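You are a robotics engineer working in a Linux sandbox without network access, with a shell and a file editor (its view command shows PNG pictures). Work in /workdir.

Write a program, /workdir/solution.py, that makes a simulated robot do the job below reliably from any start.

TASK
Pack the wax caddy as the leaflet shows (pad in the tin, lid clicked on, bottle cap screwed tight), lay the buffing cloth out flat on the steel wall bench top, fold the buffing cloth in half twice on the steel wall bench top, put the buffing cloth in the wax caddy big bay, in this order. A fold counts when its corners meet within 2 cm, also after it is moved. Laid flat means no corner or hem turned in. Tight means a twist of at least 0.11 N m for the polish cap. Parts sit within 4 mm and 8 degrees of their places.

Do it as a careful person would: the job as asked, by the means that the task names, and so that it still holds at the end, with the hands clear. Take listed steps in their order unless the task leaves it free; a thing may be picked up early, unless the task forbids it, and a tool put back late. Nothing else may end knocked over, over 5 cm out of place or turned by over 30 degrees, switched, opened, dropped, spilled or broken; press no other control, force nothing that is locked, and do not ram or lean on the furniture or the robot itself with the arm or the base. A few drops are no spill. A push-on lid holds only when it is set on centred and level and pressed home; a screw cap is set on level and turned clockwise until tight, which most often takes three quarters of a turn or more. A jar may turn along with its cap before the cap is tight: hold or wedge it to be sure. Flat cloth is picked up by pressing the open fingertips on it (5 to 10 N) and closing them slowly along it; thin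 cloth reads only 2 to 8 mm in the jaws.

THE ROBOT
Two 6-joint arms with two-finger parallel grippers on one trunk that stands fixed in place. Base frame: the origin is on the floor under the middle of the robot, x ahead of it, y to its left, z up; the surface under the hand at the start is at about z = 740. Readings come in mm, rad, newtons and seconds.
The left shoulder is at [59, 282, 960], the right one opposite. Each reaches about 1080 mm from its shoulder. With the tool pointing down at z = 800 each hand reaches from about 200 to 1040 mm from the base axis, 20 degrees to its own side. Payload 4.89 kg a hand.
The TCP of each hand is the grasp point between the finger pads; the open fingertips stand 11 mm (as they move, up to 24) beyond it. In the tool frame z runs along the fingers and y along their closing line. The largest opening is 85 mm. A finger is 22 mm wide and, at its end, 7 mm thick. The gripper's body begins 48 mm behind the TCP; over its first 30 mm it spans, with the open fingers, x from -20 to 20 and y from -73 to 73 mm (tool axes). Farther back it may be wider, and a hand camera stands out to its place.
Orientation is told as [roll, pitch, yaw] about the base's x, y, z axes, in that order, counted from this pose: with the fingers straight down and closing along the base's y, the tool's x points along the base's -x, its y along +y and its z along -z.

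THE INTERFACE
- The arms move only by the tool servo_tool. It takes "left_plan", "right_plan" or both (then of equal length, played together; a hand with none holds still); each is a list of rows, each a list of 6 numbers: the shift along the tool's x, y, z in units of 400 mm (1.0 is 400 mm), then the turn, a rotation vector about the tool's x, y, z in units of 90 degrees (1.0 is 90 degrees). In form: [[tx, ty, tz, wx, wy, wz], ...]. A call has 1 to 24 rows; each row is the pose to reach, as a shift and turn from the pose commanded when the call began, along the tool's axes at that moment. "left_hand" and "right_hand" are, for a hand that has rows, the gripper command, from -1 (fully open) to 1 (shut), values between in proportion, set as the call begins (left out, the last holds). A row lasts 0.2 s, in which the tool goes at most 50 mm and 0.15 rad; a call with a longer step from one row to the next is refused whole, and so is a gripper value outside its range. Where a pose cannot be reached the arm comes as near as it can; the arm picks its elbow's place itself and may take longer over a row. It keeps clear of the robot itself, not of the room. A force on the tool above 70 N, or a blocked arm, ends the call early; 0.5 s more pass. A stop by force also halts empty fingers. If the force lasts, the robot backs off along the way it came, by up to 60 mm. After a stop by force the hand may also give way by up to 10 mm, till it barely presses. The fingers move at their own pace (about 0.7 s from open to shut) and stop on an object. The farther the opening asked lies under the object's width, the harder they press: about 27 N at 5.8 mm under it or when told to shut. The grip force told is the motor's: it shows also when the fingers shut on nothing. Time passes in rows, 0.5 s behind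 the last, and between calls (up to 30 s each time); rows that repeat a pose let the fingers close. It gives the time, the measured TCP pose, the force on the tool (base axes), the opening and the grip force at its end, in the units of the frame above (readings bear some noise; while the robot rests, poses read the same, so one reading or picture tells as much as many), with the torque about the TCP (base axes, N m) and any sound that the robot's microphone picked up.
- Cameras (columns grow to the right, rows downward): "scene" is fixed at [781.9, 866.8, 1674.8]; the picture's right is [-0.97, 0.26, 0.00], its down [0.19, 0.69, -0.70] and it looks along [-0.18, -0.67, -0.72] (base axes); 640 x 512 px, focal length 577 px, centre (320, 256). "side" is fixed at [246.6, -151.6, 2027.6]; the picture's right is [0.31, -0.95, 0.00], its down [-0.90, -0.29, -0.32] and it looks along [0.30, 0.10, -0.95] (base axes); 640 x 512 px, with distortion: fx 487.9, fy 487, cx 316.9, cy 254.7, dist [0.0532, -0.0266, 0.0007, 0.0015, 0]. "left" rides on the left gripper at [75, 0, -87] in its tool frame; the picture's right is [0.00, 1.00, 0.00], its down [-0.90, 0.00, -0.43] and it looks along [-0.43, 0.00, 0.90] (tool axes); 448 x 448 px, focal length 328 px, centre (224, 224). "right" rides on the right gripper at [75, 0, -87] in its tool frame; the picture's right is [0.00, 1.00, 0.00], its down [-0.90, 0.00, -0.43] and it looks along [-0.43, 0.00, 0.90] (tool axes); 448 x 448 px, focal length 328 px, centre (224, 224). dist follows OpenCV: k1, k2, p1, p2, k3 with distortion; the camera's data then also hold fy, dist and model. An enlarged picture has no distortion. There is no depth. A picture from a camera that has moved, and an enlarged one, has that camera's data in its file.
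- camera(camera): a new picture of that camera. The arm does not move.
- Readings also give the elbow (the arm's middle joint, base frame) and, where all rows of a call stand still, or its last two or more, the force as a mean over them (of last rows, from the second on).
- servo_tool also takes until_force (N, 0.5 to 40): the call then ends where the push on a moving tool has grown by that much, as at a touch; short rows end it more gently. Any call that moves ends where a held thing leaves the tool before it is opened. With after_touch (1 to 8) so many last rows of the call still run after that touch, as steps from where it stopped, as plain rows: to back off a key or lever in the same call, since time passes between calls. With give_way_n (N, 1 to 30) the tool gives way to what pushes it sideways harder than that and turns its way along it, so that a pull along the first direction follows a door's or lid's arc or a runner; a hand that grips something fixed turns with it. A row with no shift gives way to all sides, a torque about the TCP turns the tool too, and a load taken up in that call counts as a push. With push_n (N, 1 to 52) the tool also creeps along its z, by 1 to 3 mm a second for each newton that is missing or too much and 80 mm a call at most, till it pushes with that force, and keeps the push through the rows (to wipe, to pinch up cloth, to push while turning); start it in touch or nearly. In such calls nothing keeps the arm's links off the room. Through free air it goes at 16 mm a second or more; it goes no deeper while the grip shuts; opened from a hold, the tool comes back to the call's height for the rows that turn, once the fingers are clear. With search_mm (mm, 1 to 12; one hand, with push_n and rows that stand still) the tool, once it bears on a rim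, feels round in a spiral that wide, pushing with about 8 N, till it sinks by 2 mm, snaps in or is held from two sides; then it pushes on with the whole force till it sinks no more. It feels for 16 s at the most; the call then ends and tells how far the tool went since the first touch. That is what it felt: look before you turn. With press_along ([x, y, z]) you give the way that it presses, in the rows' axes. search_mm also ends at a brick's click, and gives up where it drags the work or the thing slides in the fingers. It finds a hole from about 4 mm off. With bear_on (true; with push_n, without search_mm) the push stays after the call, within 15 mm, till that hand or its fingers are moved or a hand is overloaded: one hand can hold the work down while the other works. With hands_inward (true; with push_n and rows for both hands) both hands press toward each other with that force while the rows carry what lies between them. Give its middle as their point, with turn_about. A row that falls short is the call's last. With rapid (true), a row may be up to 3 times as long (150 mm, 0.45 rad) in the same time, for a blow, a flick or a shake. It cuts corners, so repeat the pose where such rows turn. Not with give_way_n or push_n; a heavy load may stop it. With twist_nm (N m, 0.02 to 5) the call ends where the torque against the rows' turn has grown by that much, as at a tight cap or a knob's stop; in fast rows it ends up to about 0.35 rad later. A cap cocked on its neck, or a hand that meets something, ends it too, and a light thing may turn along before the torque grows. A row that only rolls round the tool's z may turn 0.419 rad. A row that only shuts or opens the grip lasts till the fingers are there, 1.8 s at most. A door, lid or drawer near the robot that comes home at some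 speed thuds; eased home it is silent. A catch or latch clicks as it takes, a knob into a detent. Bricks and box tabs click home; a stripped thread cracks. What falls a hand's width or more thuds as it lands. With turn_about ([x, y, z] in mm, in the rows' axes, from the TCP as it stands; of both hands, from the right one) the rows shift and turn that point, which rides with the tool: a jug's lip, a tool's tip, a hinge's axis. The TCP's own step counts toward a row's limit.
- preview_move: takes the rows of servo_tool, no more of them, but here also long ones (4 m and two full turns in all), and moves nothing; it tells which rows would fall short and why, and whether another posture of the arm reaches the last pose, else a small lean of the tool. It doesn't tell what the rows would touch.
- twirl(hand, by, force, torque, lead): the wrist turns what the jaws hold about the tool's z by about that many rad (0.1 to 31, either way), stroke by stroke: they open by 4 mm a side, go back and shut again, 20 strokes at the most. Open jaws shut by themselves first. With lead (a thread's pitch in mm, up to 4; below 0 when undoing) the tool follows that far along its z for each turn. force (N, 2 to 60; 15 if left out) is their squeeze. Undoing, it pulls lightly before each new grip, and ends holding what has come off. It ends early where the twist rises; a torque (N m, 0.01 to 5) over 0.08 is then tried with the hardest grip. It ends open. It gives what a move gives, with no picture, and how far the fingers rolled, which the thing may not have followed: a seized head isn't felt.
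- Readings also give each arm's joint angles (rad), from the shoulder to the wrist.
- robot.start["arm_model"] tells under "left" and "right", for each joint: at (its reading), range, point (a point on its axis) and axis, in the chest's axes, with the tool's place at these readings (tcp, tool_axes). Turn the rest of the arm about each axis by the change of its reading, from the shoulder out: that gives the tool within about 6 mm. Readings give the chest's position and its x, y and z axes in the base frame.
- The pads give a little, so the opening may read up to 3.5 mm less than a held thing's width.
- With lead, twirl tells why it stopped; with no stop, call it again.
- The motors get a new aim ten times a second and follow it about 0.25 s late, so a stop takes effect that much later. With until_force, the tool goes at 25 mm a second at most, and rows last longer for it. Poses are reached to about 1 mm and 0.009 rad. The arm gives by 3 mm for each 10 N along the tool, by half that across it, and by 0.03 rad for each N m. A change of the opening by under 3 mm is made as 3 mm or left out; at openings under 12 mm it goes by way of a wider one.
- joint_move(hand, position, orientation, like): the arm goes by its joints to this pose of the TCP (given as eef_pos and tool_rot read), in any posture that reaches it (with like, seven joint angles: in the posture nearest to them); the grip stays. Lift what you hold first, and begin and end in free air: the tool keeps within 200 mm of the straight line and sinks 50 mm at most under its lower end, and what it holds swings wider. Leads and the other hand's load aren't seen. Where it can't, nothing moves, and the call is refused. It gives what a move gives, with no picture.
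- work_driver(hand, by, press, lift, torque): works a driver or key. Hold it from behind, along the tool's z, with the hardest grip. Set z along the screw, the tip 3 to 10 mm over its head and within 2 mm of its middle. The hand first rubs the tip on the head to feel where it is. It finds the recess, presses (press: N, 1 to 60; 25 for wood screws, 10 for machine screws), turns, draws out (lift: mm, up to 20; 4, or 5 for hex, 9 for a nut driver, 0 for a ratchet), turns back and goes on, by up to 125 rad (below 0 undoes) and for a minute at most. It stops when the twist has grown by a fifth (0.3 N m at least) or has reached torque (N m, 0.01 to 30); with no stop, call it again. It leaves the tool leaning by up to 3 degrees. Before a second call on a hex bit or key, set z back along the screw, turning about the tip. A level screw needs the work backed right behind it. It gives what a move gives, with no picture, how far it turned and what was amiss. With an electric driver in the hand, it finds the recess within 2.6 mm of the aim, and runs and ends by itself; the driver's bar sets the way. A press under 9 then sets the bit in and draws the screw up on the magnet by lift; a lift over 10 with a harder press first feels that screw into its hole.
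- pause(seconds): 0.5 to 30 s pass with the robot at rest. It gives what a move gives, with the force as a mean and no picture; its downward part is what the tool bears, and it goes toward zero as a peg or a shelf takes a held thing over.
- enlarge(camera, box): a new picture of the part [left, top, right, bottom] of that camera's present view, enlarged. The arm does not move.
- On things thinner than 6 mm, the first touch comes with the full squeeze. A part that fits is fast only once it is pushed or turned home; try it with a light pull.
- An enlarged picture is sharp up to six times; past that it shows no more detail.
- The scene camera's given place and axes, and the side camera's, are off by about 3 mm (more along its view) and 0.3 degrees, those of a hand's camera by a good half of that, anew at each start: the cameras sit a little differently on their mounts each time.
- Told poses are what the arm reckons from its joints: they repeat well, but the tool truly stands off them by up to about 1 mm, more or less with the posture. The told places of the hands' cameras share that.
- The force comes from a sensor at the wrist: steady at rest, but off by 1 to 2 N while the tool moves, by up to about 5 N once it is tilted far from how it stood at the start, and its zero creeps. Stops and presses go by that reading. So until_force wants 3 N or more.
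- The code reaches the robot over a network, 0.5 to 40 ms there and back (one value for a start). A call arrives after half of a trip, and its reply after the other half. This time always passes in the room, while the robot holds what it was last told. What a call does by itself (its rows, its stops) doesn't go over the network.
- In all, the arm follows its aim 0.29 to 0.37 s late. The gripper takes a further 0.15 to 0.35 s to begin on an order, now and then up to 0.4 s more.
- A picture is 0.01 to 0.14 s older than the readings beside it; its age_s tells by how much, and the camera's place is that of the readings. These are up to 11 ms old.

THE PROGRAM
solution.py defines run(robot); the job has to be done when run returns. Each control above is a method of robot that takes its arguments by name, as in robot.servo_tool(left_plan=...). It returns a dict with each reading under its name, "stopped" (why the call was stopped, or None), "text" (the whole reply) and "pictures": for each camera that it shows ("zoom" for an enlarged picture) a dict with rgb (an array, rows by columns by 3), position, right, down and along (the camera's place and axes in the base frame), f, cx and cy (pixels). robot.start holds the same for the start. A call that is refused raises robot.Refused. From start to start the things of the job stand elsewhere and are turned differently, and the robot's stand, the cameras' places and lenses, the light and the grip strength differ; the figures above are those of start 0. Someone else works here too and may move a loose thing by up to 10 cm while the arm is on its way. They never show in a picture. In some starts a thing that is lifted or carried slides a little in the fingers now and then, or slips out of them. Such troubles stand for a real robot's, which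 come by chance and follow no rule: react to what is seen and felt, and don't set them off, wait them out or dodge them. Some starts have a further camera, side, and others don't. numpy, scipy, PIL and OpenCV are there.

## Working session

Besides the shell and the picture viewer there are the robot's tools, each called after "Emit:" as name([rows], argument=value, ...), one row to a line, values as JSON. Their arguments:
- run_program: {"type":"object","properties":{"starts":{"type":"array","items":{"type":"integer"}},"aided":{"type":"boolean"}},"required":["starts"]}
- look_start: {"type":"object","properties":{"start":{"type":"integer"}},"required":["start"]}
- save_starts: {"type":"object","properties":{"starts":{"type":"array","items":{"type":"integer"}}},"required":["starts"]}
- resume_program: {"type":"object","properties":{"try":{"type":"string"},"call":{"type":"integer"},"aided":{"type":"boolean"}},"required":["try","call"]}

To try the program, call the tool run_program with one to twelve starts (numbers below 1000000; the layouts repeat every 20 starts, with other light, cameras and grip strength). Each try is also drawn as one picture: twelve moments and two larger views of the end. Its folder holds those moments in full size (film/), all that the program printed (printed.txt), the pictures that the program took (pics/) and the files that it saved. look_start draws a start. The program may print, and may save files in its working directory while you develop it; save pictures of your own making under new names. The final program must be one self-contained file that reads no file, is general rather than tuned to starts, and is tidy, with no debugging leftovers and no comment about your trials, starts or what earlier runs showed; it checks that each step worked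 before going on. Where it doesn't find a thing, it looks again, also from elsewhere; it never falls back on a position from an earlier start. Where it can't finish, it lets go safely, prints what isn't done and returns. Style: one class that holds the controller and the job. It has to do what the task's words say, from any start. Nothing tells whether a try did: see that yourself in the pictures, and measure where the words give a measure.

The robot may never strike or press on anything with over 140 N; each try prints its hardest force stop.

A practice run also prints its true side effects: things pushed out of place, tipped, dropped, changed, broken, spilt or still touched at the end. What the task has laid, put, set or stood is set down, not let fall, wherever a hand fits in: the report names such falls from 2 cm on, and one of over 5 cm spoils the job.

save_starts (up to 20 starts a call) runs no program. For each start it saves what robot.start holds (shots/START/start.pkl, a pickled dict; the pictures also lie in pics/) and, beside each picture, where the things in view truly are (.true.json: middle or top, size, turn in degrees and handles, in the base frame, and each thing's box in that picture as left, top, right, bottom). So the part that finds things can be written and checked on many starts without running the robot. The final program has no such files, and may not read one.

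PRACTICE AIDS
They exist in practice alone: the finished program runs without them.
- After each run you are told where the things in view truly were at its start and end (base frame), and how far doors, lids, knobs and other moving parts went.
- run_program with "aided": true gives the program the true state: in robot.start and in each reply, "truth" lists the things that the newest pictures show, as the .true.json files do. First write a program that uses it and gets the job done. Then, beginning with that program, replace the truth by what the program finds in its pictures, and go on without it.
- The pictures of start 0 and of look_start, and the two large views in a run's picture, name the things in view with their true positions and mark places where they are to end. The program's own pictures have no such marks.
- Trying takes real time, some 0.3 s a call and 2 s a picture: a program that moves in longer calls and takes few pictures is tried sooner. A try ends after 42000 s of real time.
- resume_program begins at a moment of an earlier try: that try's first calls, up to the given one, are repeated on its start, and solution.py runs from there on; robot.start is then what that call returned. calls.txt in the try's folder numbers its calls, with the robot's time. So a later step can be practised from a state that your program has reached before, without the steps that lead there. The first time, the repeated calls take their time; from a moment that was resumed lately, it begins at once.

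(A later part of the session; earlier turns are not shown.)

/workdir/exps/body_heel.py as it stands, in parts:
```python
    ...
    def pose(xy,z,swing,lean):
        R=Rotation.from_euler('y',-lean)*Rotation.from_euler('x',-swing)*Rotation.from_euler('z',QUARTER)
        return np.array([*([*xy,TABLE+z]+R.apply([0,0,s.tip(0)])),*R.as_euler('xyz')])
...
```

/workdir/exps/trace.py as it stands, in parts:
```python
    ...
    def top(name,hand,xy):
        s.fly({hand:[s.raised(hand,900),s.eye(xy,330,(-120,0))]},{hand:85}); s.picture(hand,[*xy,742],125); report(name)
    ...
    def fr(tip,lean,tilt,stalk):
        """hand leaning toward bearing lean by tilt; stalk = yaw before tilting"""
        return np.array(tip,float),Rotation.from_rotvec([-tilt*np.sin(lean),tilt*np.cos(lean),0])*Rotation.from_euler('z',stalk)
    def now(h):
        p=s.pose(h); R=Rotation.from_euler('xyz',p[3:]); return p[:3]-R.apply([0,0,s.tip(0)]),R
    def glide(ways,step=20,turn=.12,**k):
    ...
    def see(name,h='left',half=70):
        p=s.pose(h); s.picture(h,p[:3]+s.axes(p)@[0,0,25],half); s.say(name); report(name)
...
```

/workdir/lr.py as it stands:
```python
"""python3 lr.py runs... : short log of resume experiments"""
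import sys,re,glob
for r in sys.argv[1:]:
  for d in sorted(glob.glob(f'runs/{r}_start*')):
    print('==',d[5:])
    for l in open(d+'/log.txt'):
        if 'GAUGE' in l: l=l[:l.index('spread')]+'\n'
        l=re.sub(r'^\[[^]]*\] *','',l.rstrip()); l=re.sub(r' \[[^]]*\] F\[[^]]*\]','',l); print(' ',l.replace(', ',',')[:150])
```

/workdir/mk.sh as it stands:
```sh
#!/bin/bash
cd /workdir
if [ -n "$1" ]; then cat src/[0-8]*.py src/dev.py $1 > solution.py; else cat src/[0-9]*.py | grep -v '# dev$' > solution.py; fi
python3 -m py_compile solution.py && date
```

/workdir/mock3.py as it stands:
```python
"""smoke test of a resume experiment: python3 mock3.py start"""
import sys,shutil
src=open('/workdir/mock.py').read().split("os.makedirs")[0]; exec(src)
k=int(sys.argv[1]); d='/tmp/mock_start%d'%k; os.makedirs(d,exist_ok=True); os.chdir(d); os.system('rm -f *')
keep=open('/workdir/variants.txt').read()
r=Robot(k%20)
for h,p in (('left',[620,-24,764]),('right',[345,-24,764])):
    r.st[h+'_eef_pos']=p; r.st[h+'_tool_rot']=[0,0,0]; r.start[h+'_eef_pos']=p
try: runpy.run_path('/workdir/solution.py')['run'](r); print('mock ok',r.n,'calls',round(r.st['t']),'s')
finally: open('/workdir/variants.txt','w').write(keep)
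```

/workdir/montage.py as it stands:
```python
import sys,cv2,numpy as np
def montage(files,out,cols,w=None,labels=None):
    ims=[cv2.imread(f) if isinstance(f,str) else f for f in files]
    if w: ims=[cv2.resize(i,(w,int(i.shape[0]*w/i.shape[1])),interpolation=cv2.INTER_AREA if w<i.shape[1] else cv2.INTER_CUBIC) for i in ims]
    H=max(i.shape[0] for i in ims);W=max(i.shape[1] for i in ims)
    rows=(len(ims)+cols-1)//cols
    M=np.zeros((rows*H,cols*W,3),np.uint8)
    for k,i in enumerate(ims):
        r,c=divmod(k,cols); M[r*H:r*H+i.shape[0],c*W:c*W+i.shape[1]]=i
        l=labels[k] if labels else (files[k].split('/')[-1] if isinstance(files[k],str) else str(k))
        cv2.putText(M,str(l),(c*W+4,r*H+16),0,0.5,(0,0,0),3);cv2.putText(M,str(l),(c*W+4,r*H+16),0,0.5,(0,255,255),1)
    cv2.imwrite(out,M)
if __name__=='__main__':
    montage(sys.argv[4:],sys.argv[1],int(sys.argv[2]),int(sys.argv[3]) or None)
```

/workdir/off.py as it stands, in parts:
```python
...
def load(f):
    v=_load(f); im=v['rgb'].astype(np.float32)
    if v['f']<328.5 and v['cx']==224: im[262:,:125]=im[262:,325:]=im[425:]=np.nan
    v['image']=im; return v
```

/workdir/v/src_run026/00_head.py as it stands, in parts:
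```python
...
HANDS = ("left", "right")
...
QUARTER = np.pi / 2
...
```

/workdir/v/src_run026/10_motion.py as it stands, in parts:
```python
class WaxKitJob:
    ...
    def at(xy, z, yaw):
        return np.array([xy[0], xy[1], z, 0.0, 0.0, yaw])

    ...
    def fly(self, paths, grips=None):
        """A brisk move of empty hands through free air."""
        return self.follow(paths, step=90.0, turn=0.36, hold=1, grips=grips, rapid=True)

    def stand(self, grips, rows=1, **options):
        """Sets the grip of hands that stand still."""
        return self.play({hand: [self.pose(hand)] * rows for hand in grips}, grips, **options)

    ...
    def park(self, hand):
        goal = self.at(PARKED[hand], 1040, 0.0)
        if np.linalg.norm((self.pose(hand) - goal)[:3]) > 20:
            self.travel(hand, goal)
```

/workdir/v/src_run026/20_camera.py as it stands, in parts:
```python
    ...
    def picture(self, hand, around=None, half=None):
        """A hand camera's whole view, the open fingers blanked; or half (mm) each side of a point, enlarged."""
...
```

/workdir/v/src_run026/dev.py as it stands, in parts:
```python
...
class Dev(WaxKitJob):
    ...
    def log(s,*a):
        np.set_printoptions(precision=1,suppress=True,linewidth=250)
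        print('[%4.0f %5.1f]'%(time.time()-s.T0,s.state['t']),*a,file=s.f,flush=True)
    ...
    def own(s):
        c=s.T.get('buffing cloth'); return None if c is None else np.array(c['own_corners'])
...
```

View /workdir/m1.png

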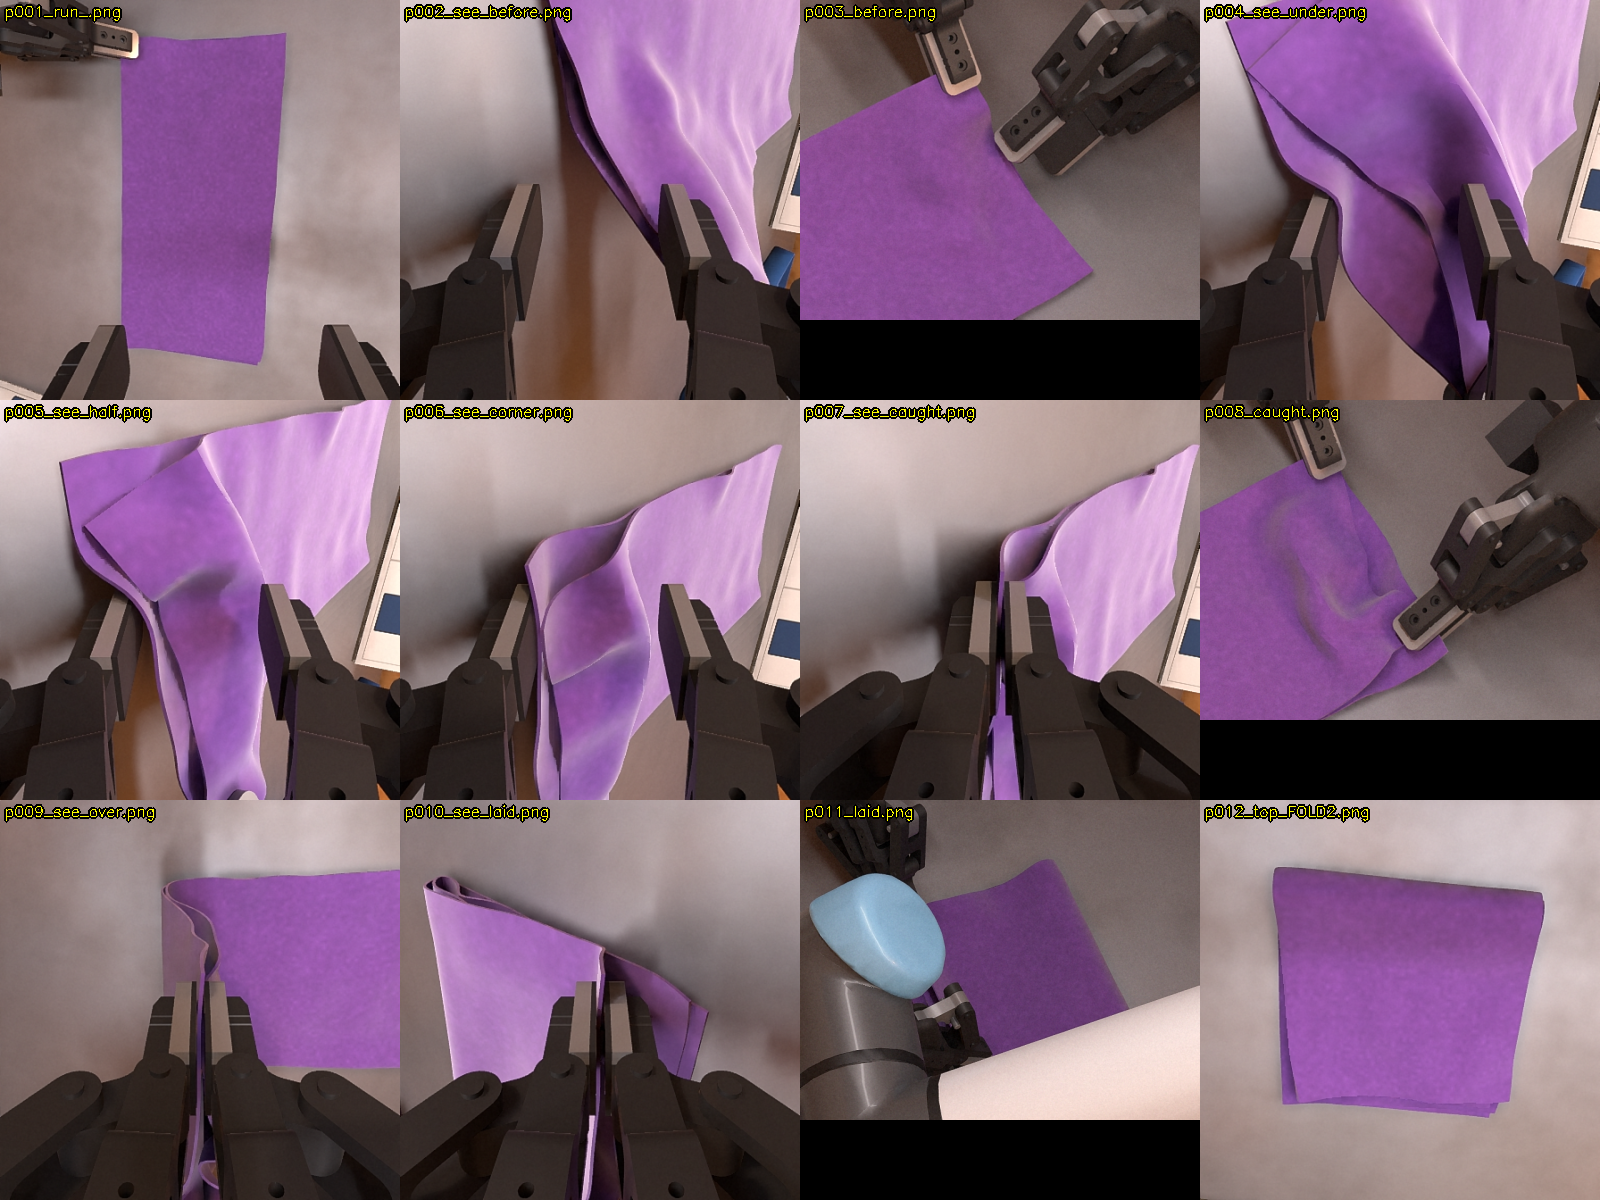

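```bash
cd /workdir
cat > exps/body_trace.py <<'E'
    O=s.own(); near=np.argsort(O[:,0])[:2]; far=np.argsort(O[:,0])[2:]; vC=O[near,1].mean()-o[1]; uC=O[near,0].mean()-o[0]; s.log('uC,vC',uC,vC)
    tau=g('tau',.87); RH=now('right')[1]; dep=g('dep',20)
    def spat(u,v,op,z=7.4): return fr(o+[u,v,z]+op/2*np.array([np.cos(tau),0,np.sin(tau)]),np.pi,tau,-QUARTER)
    def rep(n): s.picture('left',s.pose('left')[:3],60) if False else see(n)
    v0=g('v0',52); hz=g('hz',42); op=g('op',12); O0=g('O0',44)
    s.fly({'left':[s.at(o[:2]+[-20,150],900,-QUARTER)]},{'left':O0})
    glide({'right':[(o+[12+g('su',8),18+g('sv',8),hz],RH)],'left':[spat(-40,v0+40,O0,z=70)]},step=20,turn=.14)
    glide({'left':[spat(-20,v0,O0)]},step=20); see('before')
    glide({'left':[spat(dep,v0,O0)]},step=10); see('under')
    glide({'left':[spat(dep,v0+12,op,9)],'right':[(o+[18,24,hz-8],RH)]},step=6,grips={'left':op}); see('narrow')
    ve=vC-g('ve',20)
    glide({'left':[spat(dep,v0+42,op),spat(dep+uC,ve,op)],'right':[(o+[16,21,26],RH),(o+[15,19,22],RH)]},step=10); see('corner')
    s.stand({'left':0}); see('caught')
    O=s.own(); pl,Rl=now('left'); ax=Rl.apply([0,0,-1.]); lu=float(np.clip(((pl-O[near].mean(0))@ax),5,35)); lv=O[near,1].mean()-pl[1]; s.log('lu,lv',lu,lv)
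    F=O[far].mean(0)-o; Lf=g('lf',.8); yl=pl[1]-o[1]
    def hem(x,z,lean,tw,dy=0,dz=0):
        return fr(o+[x-lu*np.sin(lean),yl+dy,z-lu*np.cos(lean)],0,lean,-QUARTER),fr(o+[x+12*np.cos(tw),18+dy,z+dz-12*abs(np.sin(tw))],-QUARTER,.87,tw)
    def go(*Q,**k): glide({'left':[q[0] for q in Q],'right':[q[1] for q in Q]},**k)
    mid=F[0]-146; dy=F[1]-lv-yl; top_z=g('top',150)
    go(hem(55,90,-.5,d(-45)),hem(mid-10,top_z,0,d(-90),dy/2),turn=.14); see('over')
    go(hem(mid+60,g('z1',100),.4,d(-120),dy),turn=.14); see('coming',half=110)
    F=s.own()[far].mean(0)-o; dy=F[1]-lv-yl
    go(hem(F[0]-40,48,.9*Lf,d(-145),dy),hem(F[0]-g('short',7),13+lu*np.cos(Lf),Lf,d(-160),dy,-6),turn=.14); see('laid')
    s.stand({'left':14,'right':16}); ways={}
    for h in HANDS:
        p,R=now(h); q=p+(np.array([lu+8,0,6]) if h=='left' else np.array([0,-24,6])); ways[h]=[(q,R),(q+[0,0,70],R)]
    glide(ways,step=10); s.park('right'); top('FOLD2','left',o[:2]+[220,75])
E
cat exps/head.py exps/body_f1.py exps/body_trace.py > exps/trace.py; ./mk.sh exps/trace.py; printf "op=12\nop=6\n" > variants.txt; python3 mock3.py 9; cat variants.txt
```

```text
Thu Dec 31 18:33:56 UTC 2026
mock ok 33 calls 48 s
op=12
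op=6
```

Emit:
resume_program(try="014_start9", call=100, aided=true)

```text
start 9: the program ran to its end; ended at 201 s after 30 calls; force stops 0; side effects: wx pad on the floor; wx lid on the floor; picture: runs/041_start9/film.png
truly, at the start (base frame, mm): paste wax tin middle [349.0, 9.0, 759.0], turned -133.0 degrees; polish bottle middle [599.0, 415.0, 784.0], turned -73.0 degrees; detail brush middle [533.0, 104.0, 778.0], turned 96.0 degrees; applicator pad middle [615.0, 2.0, 748.0], turned 41.0 degrees; wax tin lid middle [465.0, -93.0, 752.0], turned 160.0 degrees; polish cap middle [410.0, 306.0, 748.0], turned 168.0 degrees; buffing cloth middle [750.0, 256.0, 756.0], its own corners [[792.0, 294.0, 741.0], [835.0, 230.0, 764.0], [659.0, 217.0, 742.0], [714.0, 344.0, 741.0]], 30% lying open; steel wall bench top top [630.0, -95.0, 740.0], turned -90.0 degrees; wax caddy big bay top [641.0, -430.0, 744.0], turned -90.0 degrees; wax caddy middle [680.0, -430.0, 755.0], turned -90.0 degrees; leaflet middle [883.0, -51.0, 873.0], turned -100.0 degrees
truly, at the end (base frame, mm): paste wax tin middle [339.0, -217.0, 767.0], turned -179.0 degrees; polish bottle middle [419.0, 671.0, 759.0], turned 2.0 degrees; detail brush middle [507.0, 520.0, 753.0], turned 76.0 degrees; applicator pad middle [327.0, -774.0, 8.0], turned 29.0 degrees; wax tin lid middle [311.0, -839.0, 12.0], turned 164.0 degrees; polish cap middle [591.0, 729.0, 749.0], turned -84.0 degrees; buffing cloth middle [617.0, 15.0, 744.0], its own corners [[687.0, 85.0, 746.0], [689.0, 85.0, 745.0], [694.0, 82.0, 742.0], [678.0, 85.0, 749.0]], 26% lying open; steel wall bench top top [630.0, -95.0, 740.0], turned -90.0 degrees; wax caddy big bay top [641.0, -430.0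, 744.0], turned -90.0 degrees; leaflet middle [891.0, -51.0, 873.0], turned -102.0 degrees; wax caddy middle [680.0, -430.0, 755.0], turned -90.0 degrees
```

Emit:
resume_program(try="014_start9", call=100, aided=true)

```text
start 9: the program ran to its end; ended at 199 s after 30 calls; force stops 0; side effects: wx pad on the floor; wx lid on the floor; picture: runs/042_start9/film.png
truly, at the start (base frame, mm): paste wax tin middle [349.0, 9.0, 759.0], turned -133.0 degrees; polish bottle middle [599.0, 415.0, 784.0], turned -73.0 degrees; detail brush middle [533.0, 104.0, 778.0], turned 96.0 degrees; applicator pad middle [615.0, 2.0, 748.0], turned 41.0 degrees; wax tin lid middle [465.0, -93.0, 752.0], turned 160.0 degrees; polish cap middle [410.0, 306.0, 748.0], turned 168.0 degrees; buffing cloth middle [750.0, 256.0, 756.0], its own corners [[792.0, 294.0, 741.0], [835.0, 230.0, 764.0], [659.0, 217.0, 742.0], [714.0, 344.0, 741.0]], 30% lying open; steel wall bench top top [630.0, -95.0, 740.0], turned -90.0 degrees; wax caddy big bay top [641.0, -430.0, 744.0], turned -90.0 degrees; wax caddy middle [680.0, -430.0, 755.0], turned -90.0 degrees; leaflet middle [883.0, -51.0, 873.0], turned -100.0 degrees
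truly, at the end (base frame, mm): paste wax tin middle [339.0, -217.0, 767.0], turned -179.0 degrees; polish bottle middle [419.0, 671.0, 759.0], turned 2.0 degrees; detail brush middle [507.0, 520.0, 753.0], turned 76.0 degrees; applicator pad middle [327.0, -774.0, 8.0], turned 29.0 degrees; wax tin lid middle [311.0, -839.0, 12.0], turned 164.0 degrees; polish cap middle [591.0, 729.0, 749.0], turned -84.0 degrees; buffing cloth middle [616.0, 13.0, 744.0], its own corners [[688.0, 78.0, 745.0], [688.0, 83.0, 744.0], [694.0, 81.0, 742.0], [679.0, 81.0, 750.0]], 27% lying open; steel wall bench top top [630.0, -95.0, 740.0], turned -90.0 degrees; wax caddy big bay top [641.0, -430.0, 744.0], turned -90.0 degrees; leaflet middle [890.0, -51.0, 873.0], turned -102.0 degrees; wax caddy middle [680.0, -430.0, 755.0], turned -90.0 degrees
```

```bash
cd /workdir; python3 lr.py 041; python3 lr.py 042; python3 montage.py m1.png 5 320 runs/041_start9/p0*.png runs/042_start9/p0*.png
```

```text
== 041_start9
  VAR op=12
  origin [390.3 -64.5 740. ]
  fold1 spread 301 [[389,84,742],[685,86,745],[690,83,742],[394,81,741]] 763.0
  uC,vC 1.1690321177794658 146.9836821815878
  before | l o44.5 g0.0 | r o2.6 g43.2
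  before spread 301 [[389,81,742],[685,86,745],[690,83,742],[393,78,741]] 791.0
  under | l o44.5 g0.1 | r o2.6 g42.7
  under spread 301 [[389,81,742],[685,86,745],[690,83,742],[393,77,741]] 791.0
  SHORT left 1 0.01 [0.92,0.796,0.0,2.241,3.658,2.222,-0.878] stopped in row 4 (left hand): the held thing left the tool; the commanded pose is now the 
  SHORT right 1 0.0 [0.119,0.552,0.0,2.477,3.171,0.71,0.183] stopped in row 4 (left hand): the held thing left the tool; the commanded pose is now the m
  narrow | l o12.5 g0.1 | r o2.6 g43.4
  narrow spread 300 [[387,82,742],[682,85,745],[687,82,742],[392,77,741]] 784.0
  corner | l o12.5 g0.0 | r o2.6 g42.7
  corner spread 293 [[395,84,763],[682,85,745],[687,82,742],[401,85,756]] 771.0
  caught | l o2.6 g42.8 | r o2.6 g42.7
  caught spread 289 [[399,84,767],[682,85,745],[687,82,742],[404,85,761]] 771.0
  lu,lv 17.81610678217551 22.003746264762547
  over | l o2.6 g42.8 | r o2.6 g43.0
  over spread 216 [[529,83,894],[678,86,745],[683,84,742],[527,83,887]] 894.0
  coming | l o2.6 g42.6 | r o2.6 g42.4
  coming spread 132 [[600,83,844],[678,86,745],[684,84,742],[596,84,838]] 844.0
  laid | l o2.6 g43.1 | r o2.6 g42.7
  laid spread 33 [[677,85,768],[689,85,745],[695,82,742],[672,86,765]] 768.0
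  SHORT left 23 0.01 [0.26,1.431,0.0,0.019,0.672,1.389,-1.384] None
  SHORT right 10 0.01 [0.021,0.654,0.0,1.806,2.485,0.707,2.824] None
  FOLD2 spread 18 [[687,85,746],[689,85,745],[694,82,742],[678,85,749]] 759.0
== 042_start9
  VAR op=6
  origin [389.7 -63.4 740. ]
  fold1 spread 301 [[389,86,742],[685,85,745],[690,83,742],[394,83,741]] 762.0
  uC,vC 1.8462316181091865 147.9218930713654
  before | l o44.5 g0.0 | r o2.6 g42.8
  before spread 301 [[389,83,742],[685,85,745],[690,83,742],[394,80,741]] 791.0
  under | l o44.5 g0.1 | r o2.6 g43.1
  under spread 301 [[389,83,742],[685,85,745],[690,83,742],[393,79,741]] 791.0
  narrow | l o5.8 g0.7 | r o2.6 g43.4
  narrow spread 300 [[386,82,742],[681,84,745],[686,81,742],[391,77,741]] 783.0
  SHORT left 11 0.0 [0.838,0.82,0.0,2.365,3.855,2.175,-0.948] stopped in row 6 (left hand): the held thing left the tool; the commanded pose is now the 
  SHORT right 1 0.0 [0.108,0.59,0.0,2.484,3.197,0.705,0.166] stopped in row 6 (left hand): the held thing left the tool; the commanded pose is now the m
  corner | l o5.8 g0.0 | r o2.6 g42.7
  corner spread 293 [[393,88,757],[681,84,745],[686,81,742],[399,87,749]] 772.0
  caught | l o2.6 g42.8 | r o2.6 g42.7
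  caught spread 287 [[400,88,766],[681,84,745],[686,81,742],[400,87,752]] 772.0
  lu,lv 16.11483694751323 33.89793686787715
  over | l o2.6 g42.8 | r o2.6 g43.0
  over spread 216 [[530,85,895],[677,85,745],[683,83,742],[526,84,886]] 896.0
  coming | l o2.6 g42.6 | r o2.6 g42.4
  coming spread 129 [[602,83,842],[677,85,745],[683,83,742],[595,83,836]] 844.0
  laid | l o2.6 g43.1 | r o2.6 g42.7
  laid spread 31 [[679,84,764],[689,83,745],[694,81,742],[671,85,762]] 768.0
  SHORT left 41 0.01 [0.274,1.452,0.0,0.019,0.696,1.384,-1.372] None
  SHORT right 28 0.02 [0.014,0.682,0.0,1.815,2.512,0.712,2.815] None
  FOLD2 spread 17 [[688,78,745],[688,83,744],[694,81,742],[679,81,750]] 757.0
```

View /workdir/m1.png

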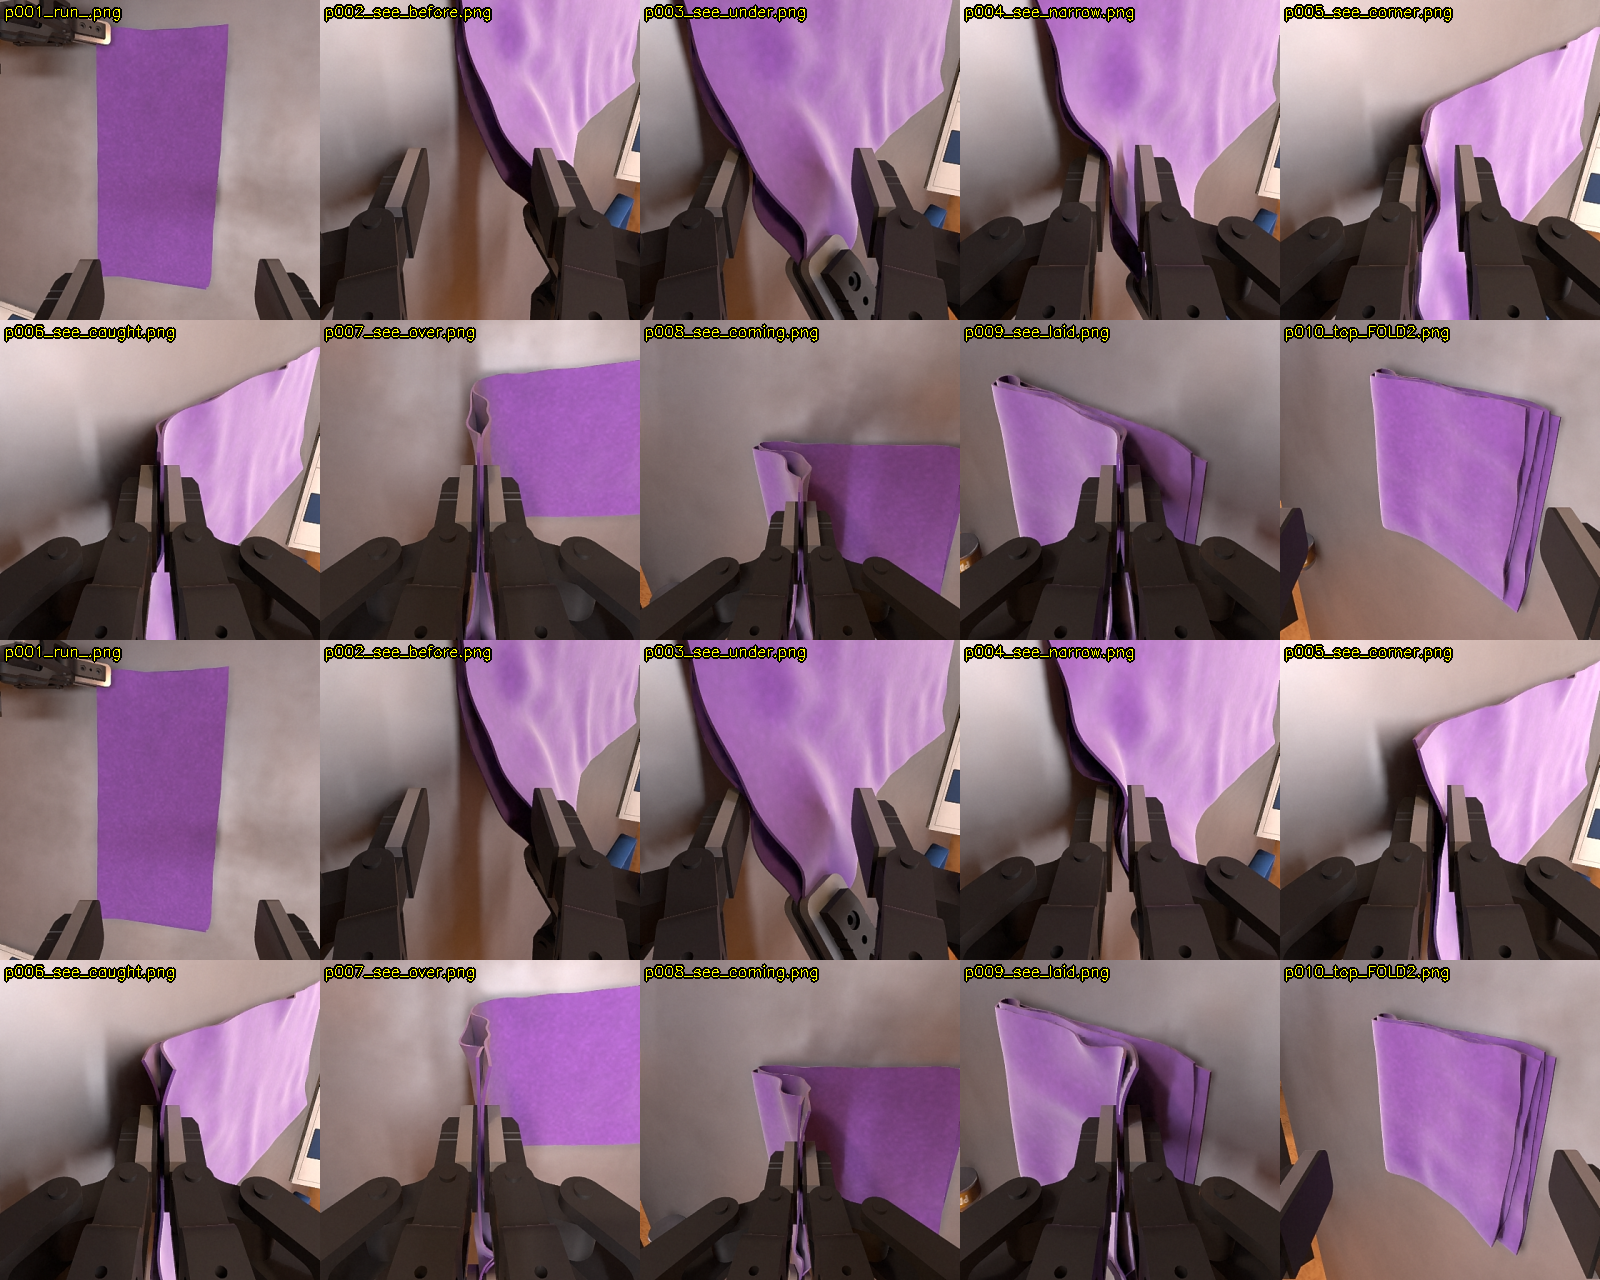

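```bash
cd /workdir
cat src/30_scene.py; python3 - <<'E'
import json,glob,numpy as np
for k in range(20):
    T={}
    for f in glob.glob(f'/workdir/shots/{k}/pics/*.true.json'):
        for t in json.load(open(f))['things']: T[t['name']]=t
    L=T['leaflet']; a=np.radians(L['yaw']+90); R=np.array([[np.cos(a),np.sin(a)],[-np.sin(a),np.cos(a)]])
    F=np.array(L['centre'][:2])+np.array([[-96.5,-210],[-96.5,210]])@R
    b=T['steel wall bench top']['centre']; c=T['buffing cloth']['centre']
    print(k,'bench',b[:2],'foot',F.round().tolist(),'cloth',c[:2], 'bay',T['wax caddy big bay']['centre'][:2] if 'wax caddy big bay' in T else None)
E
```

```text
    # ------------------------------------------------- finding the parts and the caddy

    @staticmethod
    def roundness(colours, radius):
        """For each point of a plan, how much of the circle round it (radius in cells) is an edge."""
        shade = cv2.GaussianBlur(np.log(colours + 25), (0, 0), 0.8)
        along_x, along_y = np.gradient(shade, axis=(0, 1))
        strength = (along_x ** 2 + along_y ** 2).sum(-1) + 0.004
        fields = [(along_x ** 2 - along_y ** 2).sum(-1) / strength, 2 * (along_x * along_y).sum(-1) / strength]
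        x, y = np.mgrid[-int(radius + 4):int(radius + 4) + 1, -int(radius + 4):int(radius + 4) + 1]
        ring = np.exp(-(np.hypot(x, y) - radius) ** 2 / 2)
        kernels = [ring * wave(2 * np.arctan2(y, x)) / ring.sum() for wave in (np.cos, np.sin)]
        return sum(cv2.filter2D(np.nan_to_num(field), -1, kernel) for field, kernel in zip(fields, kernels))

    def likeness(self, pic, name, points, z, pitch):
        """For each point, how well the circle of this thing, seen at height z, fits there."""
        radius, colour = CIRCLES[name][:2]
        colours = self.sample(pic, points, z)
        size = 2 * int(0.55 * radius / pitch) + 1
        inside = cv2.blur(np.nan_to_num(self.tint(colours, colour)), (size, size))
        hidden = cv2.blur(np.isnan(colours[..., 0]).astype(np.float32), (2 * size, 2 * size)) > 0.12
        return np.where(hidden, np.nan, self.roundness(colours, radius / pitch) * inside)

    def find_part(self, views, name, low, high):
        """Where several views agree that the part stands, or None."""
        points = self.grid(low, high, 1.8)
        z = TABLE + PARTS[name].height - CIRCLES[name][2]
        score = self.mean_seen([self.likeness(pic, name, points, z, 1.8) for pic in views], 2)
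        for other, xy in self.loose.items():
            if other != name:
                score[np.linalg.norm(points - xy, axis=-1) < PARTS[other].width / 2 + 12] = 0
        back = self.turned(self.unit(self.leaflet[1] - self.leaflet[0]), -QUARTER)
        score[((points - self.leaflet[0]) @ back > 0) & (points[..., 1] < self.leaflet[1, 1] + 20)] = 0
        self.last = score, points  # dev
        return points.reshape(-1, 2)[score.argmax()] if score.max() > (0.28 if name == "bottle" else 0.4) else None

    def find_caddy(self, views):
        points = self.grid((300, -750), (1050, 50), 2.0)
        blue = self.mean_seen([self.tint(self.sample(pic, points, 770), "blue") for pic in views])
        border = points[tuple(self.outline(cv2.blur(blue, (3, 3)) > 0.6).T)]
        if len(border) < 300:
            return False
        middle, sides, angle = cv2.minAreaRect(border.astype(np.float32))
        self.last = sides  # dev
        angle = self.wrap(np.radians(angle) + QUARTER * (sides[0] < sides[1]), np.pi)
        if np.abs(np.sort(sides) - (222, 300)).max() > 14:
            return False
        self.caddy = {name: middle + self.turned(place, angle) for name, place in CADDY.items()}
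        return True

    def find_leaflet(self, views):
        """The lower edge of the leaflet: a line 420 mm long on the bench, brighter behind than before."""
        best = 0.3
        for angle in np.radians(np.arange(-16, 17, 2)):
            points = self.turned(self.grid((-230, -600), (230, 600), 3.0), angle) + (800, 0)
            steps = []
            for pic in views:
                colours = self.sample(pic, points, TABLE + 1)
                behind, before = np.roll(colours, -2, 0), np.roll(colours, 2, 0)
                rise = np.log((behind[..., 0] + 25) / (before[..., 0] + 25))
                steps.append(np.tanh(8 * rise) * self.tint(behind, "white"))
            score = cv2.blur(self.mean_seen(steps, 2), (140, 2))[4:-4, 70:-70]
            if score.max() > best:
                best, middle = score.max(), points[4:-4, 70:-70].reshape(-1, 2)[score.argmax()]
                self.leaflet = middle + self.turned([[0, -210], [0, 210]], angle)
        self.last = best  # dev
        return best > 0.3

    def find_heap(self, views):
        points = self.grid((200, -600), (1050, 700), 2.0)
        purple = self.mean_seen([self.tint(self.sample(pic, points, TABLE + 10), "purple") for pic in views])
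        border = points[tuple(self.outline(purple > 0.4).T)]
        if len(border) > 100:
            self.cloth = border
        return len(border) > 100

    def fit_circle(self, pic, name, xy, z):
        """The middle and radius of the thing's circle near xy in a close picture, or None."""
        radius = CIRCLES[name][0]
        points = self.grid(xy - radius - 22, xy + radius + 22, 0.7)
        score = np.nan_to_num(self.likeness(pic, name, points, z, 0.7))
        score[np.linalg.norm(points - xy, axis=-1) > 16] = 0
        self.last = score.max()  # dev
        if score.max() < 0.15:
            return None
        circle = np.array([*points.reshape(-1, 2)[score.argmax()], radius])
        rays = np.stack([wave(np.linspace(0, 2 * np.pi, 120, endpoint=False)) for wave in (np.cos, np.sin)], -1)
        for band in (1.8, 1.0):
            radii = circle[2] + np.arange(-band - 0.6, band + 0.6, 0.1)
            shade = np.log(self.sample(pic, circle[:2] + rays[:, None] * radii[:, None], z) + 25)
            slope = np.linalg.norm(ndimage.gaussian_filter(shade, (0.7, 1.5, 0), (0, 1, 0)), axis=-1)[:, 6:-6]
            seen = np.isfinite(slope).all(1)
            edge = circle[:2] + rays[seen] * radii[6:-6][slope[seen].argmax(1), None]
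            circle = least_squares(lambda c: np.linalg.norm(edge - c[:2], axis=1) - c[2], circle,
                                   loss="cauchy", f_scale=0.2).x
        return circle

    def centre(self, hand, name, xy, top):
        """Measures where a round thing under the hand's camera is; None if it is not there."""
        self.note(self.robot.pause(seconds=0.5))
        z = top - CIRCLES[name][2]
        circle = self.fit_circle(self.picture(hand, [*xy, z], 52), name, xy, z)
        self.log("centre", name, xy, circle, round(float(self.last), 2), self.true_at(name))  # dev
        if circle is None:
            return None
        return circle[:2] - self.turned(self.lens_error[hand], self.pose(hand)[5])

    def calibrate(self):
        """Finds how the right camera sits: its error changes sign when the hand turns half round."""
        seen = []
        for yaw in (QUARTER, -QUARTER):
            self.travel("right", self.overhead(self.caddy["middle well"], 760, yaw))
            seen.append(self.centre("right", "middle well", self.caddy["middle well"], 760))
        if any(xy is None for xy in seen) or np.linalg.norm(seen[0] - seen[1]) > 12:
            return False
        self.lens_error["right"] += self.turned((seen[0] - seen[1]) / 2, -QUARTER)
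        self.shift_caddy((seen[0] + seen[1]) / 2 - self.caddy["middle well"])
        return True

    def shift_caddy(self, shift):
        self.caddy = {name: xy + shift for name, xy in self.caddy.items()}

    def survey(self, names):
        """Looks over the whole bench with both hand cameras for the fixed things and these parts."""
        for height in (520, 470, 580):
            self.fly({hand: self.detour(hand, self.at(PARKED[hand], 1100, 0.0), 900) for hand in HANDS},
                     dict.fromkeys(HANDS, 85))
            views = []
            for x, y in ((420, 480), (680, 480), (680, 320), (420, 320), (420, 140), (680, 140)):
                self.fly({"left": [self.eye((x, y), height, (-40, 0))],
                          "right": [self.eye((x, y - 530), height, (-40, 0))]})
                views += [self.picture(hand) for hand in HANDS]
            if self.find_caddy(views) and self.find_leaflet(views) and self.find_heap(views):
                break
        else:
            raise Unfinished("the caddy, the leaflet or the cloth was not found")
        for name in names:
            self.update_part(views, name, (230, -560), (920, 640))
        self.log("survey", self.caddy["bay"], self.leaflet.ravel(), self.loose)  # dev

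    def update_part(self, views, name, low, high):
        xy = self.find_part(views, name, low, high)
        self.loose.pop(name, None)
        if xy is not None:
            self.loose[name] = xy

    def look_again(self, hand, name):
        """Looks from three sides for a part that is not where it was thought to be."""
        self.say("look again " + name, [hand])  # dev
        xy = self.loose[name]
        views = []
        for offset in ((-170, 0), (-70, -110), (-70, 110)):
            self.travel(hand, self.eye(xy, 440, offset), 85)
            views.append(self.picture(hand))
        self.update_part(views, name, xy - 200, xy + 200)
        self.log("found", self.loose.get(name), self.T.get(TRUE[name]))  # devTraceback (most recent call last):
  File "<stdin>", line 8, in <module>
KeyError: 'centre'
```

```bash
cd /workdir; python3 - <<'E'
import json,glob,numpy as np
for k in range(20):
    T={}
    for f in glob.glob(f'/workdir/shots/{k}/pics/*.true.json'):
        for t in json.load(open(f))['things']: T[t['name']]=t
    L=T['leaflet']; a=np.radians(L['yaw']+90); R=np.array([[np.cos(a),np.sin(a)],[-np.sin(a),np.cos(a)]])
    F=np.array(L['centre'][:2])+np.array([[-96.5,-210],[-96.5,210]])@R
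    b=T['steel wall bench top']; b=b.get('top') or b; c=T['buffing cloth']['centre']; by=b[1]-335; wy=max(by+380,10)
    print(k,'bench',b[:2],'foot',F.round().tolist(),'cloth',c[:2],'wy',wy,'foot at C',round(np.interp(wy+70,F[:,1],F[:,0])))
E
python3 - <<'E'
s=open('/workdir/exps/body_trace.py').read()
a=s.index("    mid=F[0]-146"); b=s.index("    s.stand({'left':14")
s=s[:a]+"""    D=g('D',60); go(hem(-D,g('zd',35),-.5,d(-15)),turn=.14); see('dragged'); F=s.own()[far].mean(0)-o
    mid=F[0]-g('mid',146); dy=F[1]-lv-yl
    go(hem(mid-90,100,-.35,d(-50)),hem(mid,g('top',155),0,d(-90),dy/2),turn=.14); see('over')
    go(hem(mid+70,g('z1',128),.3,d(-115),dy),turn=.14); see('fore',half=110)
    go(hem(mid+108,g('z2',78),.5,d(-135),dy),turn=.14); see('coming',half=110)
    F=s.own()[far].mean(0)-o; dy=F[1]-lv-yl
    go(hem(F[0]-g('short',9),13+lu*np.cos(Lf),Lf,d(-160),dy,-6),turn=.14,step=15); see('laid')
"""+s[b:]
s=s.replace("o[:2]+[220,75]","o[:2]+[220-D,75]").replace("Lf=g('lf',.8)","Lf=g('lf',.7)")
open('/workdir/exps/body_trace.py','w').write(s)
E
cat exps/head.py exps/body_f1.py exps/body_trace.py > exps/trace.py; ./mk.sh exps/trace.py; printf "op=12\n" > variants.txt; python3 mock3.py 9; cat variants.txt
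```

```text
0 bench [680.0, -45.0] foot [[829.0, -224.0], [851.0, 196.0]] cloth [817.0, 313.0] wy 10 foot at C 845
1 bench [630.0, -45.0] foot [[807.0, -228.0], [800.0, 192.0]] cloth [786.0, 321.0] wy 10 foot at C 802
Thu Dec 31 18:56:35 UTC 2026
mock ok 36 calls 51 s
op=12Traceback (most recent call last):
  File "<stdin>", line 6, in <module>
KeyError: 'leaflet'
```

Emit:
resume_program(try="014_start9", call=100, aided=true)

```text
start 9: the program ran to its end; ended at 202 s after 34 calls; force stops 0; side effects: wx pad on the floor; wx lid on the floor; picture: runs/043_start9/film.png
truly, at the start (base frame, mm): paste wax tin middle [349.0, 9.0, 759.0], turned -133.0 degrees; polish bottle middle [599.0, 415.0, 784.0], turned -73.0 degrees; detail brush middle [533.0, 104.0, 778.0], turned 96.0 degrees; applicator pad middle [615.0, 2.0, 748.0], turned 41.0 degrees; wax tin lid middle [465.0, -93.0, 752.0], turned 160.0 degrees; polish cap middle [410.0, 306.0, 748.0], turned 168.0 degrees; buffing cloth middle [750.0, 256.0, 756.0], its own corners [[792.0, 294.0, 741.0], [835.0, 230.0, 764.0], [659.0, 217.0, 742.0], [714.0, 344.0, 741.0]], 30% lying open; steel wall bench top top [630.0, -95.0, 740.0], turned -90.0 degrees; wax caddy big bay top [641.0, -430.0, 744.0], turned -90.0 degrees; wax caddy middle [680.0, -430.0, 755.0], turned -90.0 degrees; leaflet middle [883.0, -51.0, 873.0], turned -100.0 degrees
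truly, at the end (base frame, mm): paste wax tin middle [339.0, -217.0, 767.0], turned -179.0 degrees; polish bottle middle [419.0, 671.0, 759.0], turned 2.0 degrees; detail brush middle [507.0, 520.0, 753.0], turned 76.0 degrees; applicator pad middle [327.0, -774.0, 8.0], turned 29.0 degrees; wax tin lid middle [311.0, -839.0, 12.0], turned 164.0 degrees; polish cap middle [591.0, 729.0, 749.0], turned -84.0 degrees; buffing cloth middle [550.0, 22.0, 746.0], its own corners [[622.0, 93.0, 751.0], [609.0, 95.0, 745.0], [615.0, 93.0, 742.0], [611.0, 99.0, 755.0]], 25% lying open; steel wall bench top top [630.0, -95.0, 740.0], turned -90.0 degrees; wax caddy big bay top [641.0, -430.0, 744.0], turned -90.0 degrees; leaflet middle [883.0, -51.0, 873.0], turned -100.0 degrees; wax caddy middle [680.0, -430.0, 755.0], turned -90.0 degrees
```

```bash
cd /workdir; python3 lr.py 043; python3 montage.py m1.png 4 360 runs/043_start9/p00[7-9]*.png runs/043_start9/p01*.png; cat runs/043_start9/calls.txt | tail -40 | tr '\n' ';'
```

```text
== 043_start9
  VAR op=12
  origin [389.9 -64.3 740. ]
  fold1 spread 301 [[389,84,742],[685,85,745],[690,83,742],[394,81,741]] 763.0
  uC,vC 1.5986167498478494 146.7529725197232
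  before | l o44.2 g0.1 | r o2.6 g42.9
  before spread 301 [[389,82,742],[685,85,745],[690,83,742],[394,79,741]] 791.0
  under | l o44.2 g0.1 | r o2.6 g42.6
  under spread 301 [[389,82,742],[685,85,745],[690,83,742],[393,78,741]] 791.0
  SHORT left 1 0.01 [0.923,0.799,0.0,2.241,3.662,2.227,-0.871] stopped in row 4 (left hand): the held thing left the tool; the commanded pose is now the
  SHORT right 1 0.0 [0.119,0.56,0.0,2.478,3.185,0.709,0.187] stopped in row 4 (left hand): the held thing left the tool; the commanded pose is now the m
  narrow | l o12.2 g0.0 | r o2.6 g43.0
  narrow spread 300 [[387,83,742],[682,84,745],[687,82,742],[391,78,741]] 783.0
  corner | l o12.2 g0.0 | r o2.6 g42.5
  corner spread 293 [[395,84,763],[682,84,745],[687,82,742],[401,85,757]] 771.0
  caught | l o2.6 g42.4 | r o2.6 g42.9
  caught spread 290 [[398,84,768],[682,84,745],[687,82,742],[404,84,761]] 771.0
  lu,lv 19.197678884468083 21.405136233063587
  dragged | l o2.6 g42.7 | r o2.6 g42.7
  dragged spread 286 [[328,83,778],[605,99,745],[611,97,742],[331,84,770]] 782.0
  over | l o2.6 g42.7 | r o2.6 g42.5
  over spread 214 [[462,91,900],[601,100,745],[606,98,742],[461,91,892]] 900.0
  fore | l o2.6 g42.1 | r o2.6 g42.6
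  fore spread 149 [[533,98,872],[601,100,745],[606,98,742],[530,98,865]] 872.0
  coming | l o2.6 g42.6 | r o2.6 g42.7
  coming spread 86 [[572,98,821],[601,99,745],[606,98,742],[568,98,816]] 821.0
  laid | l o2.6 g42.8 | r o2.6 g43.1
  laid spread 32 [[596,99,769],[607,94,746],[613,93,743],[591,99,765]] 769.0
  FOLD2 spread 15 [[622,93,751],[609,95,745],[615,93,742],[611,99,755]] 760.0
95 150.3 s servo_tool;96 150.4 s enlarge;97 152.4 s servo_tool;98 153.7 s servo_tool;99 154.9 s servo_tool;100 157.6 s servo_tool;101 157.6 s camera;102 163.1 s servo_tool;103 165.8 s servo_tool;104 167.1 s servo_tool;105 167.9 s servo_tool;106 170.4 s servo_tool;107 170.4 s enlarge;108 172.3 s servo_tool;109 174.4 s servo_tool;110 175.8 s servo_tool;111 175.8 s enlarge;112 177.5 s servo_tool;113 177.5 s enlarge;114 179.5 s servo_tool;115 179.5 s enlarge;116 181.6 s servo_tool;117 181.6 s enlarge;118 183.1 s servo_tool;119 183.1 s enlarge;120 184.6 s servo_tool;121 184.6 s enlarge;122 187.3 s servo_tool;123 187.3 s enlarge;124 188.8 s servo_tool;125 188.8 s enlarge;126 190.3 s servo_tool;127 190.3 s enlarge;128 191.8 s servo_tool;129 191.8 s enlarge;130 194.0 s servo_tool;131 196.8 s servo_tool;132 199.7 s servo_tool;133 201.8 s servo_tool;134 201.8 s enlarge;
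```

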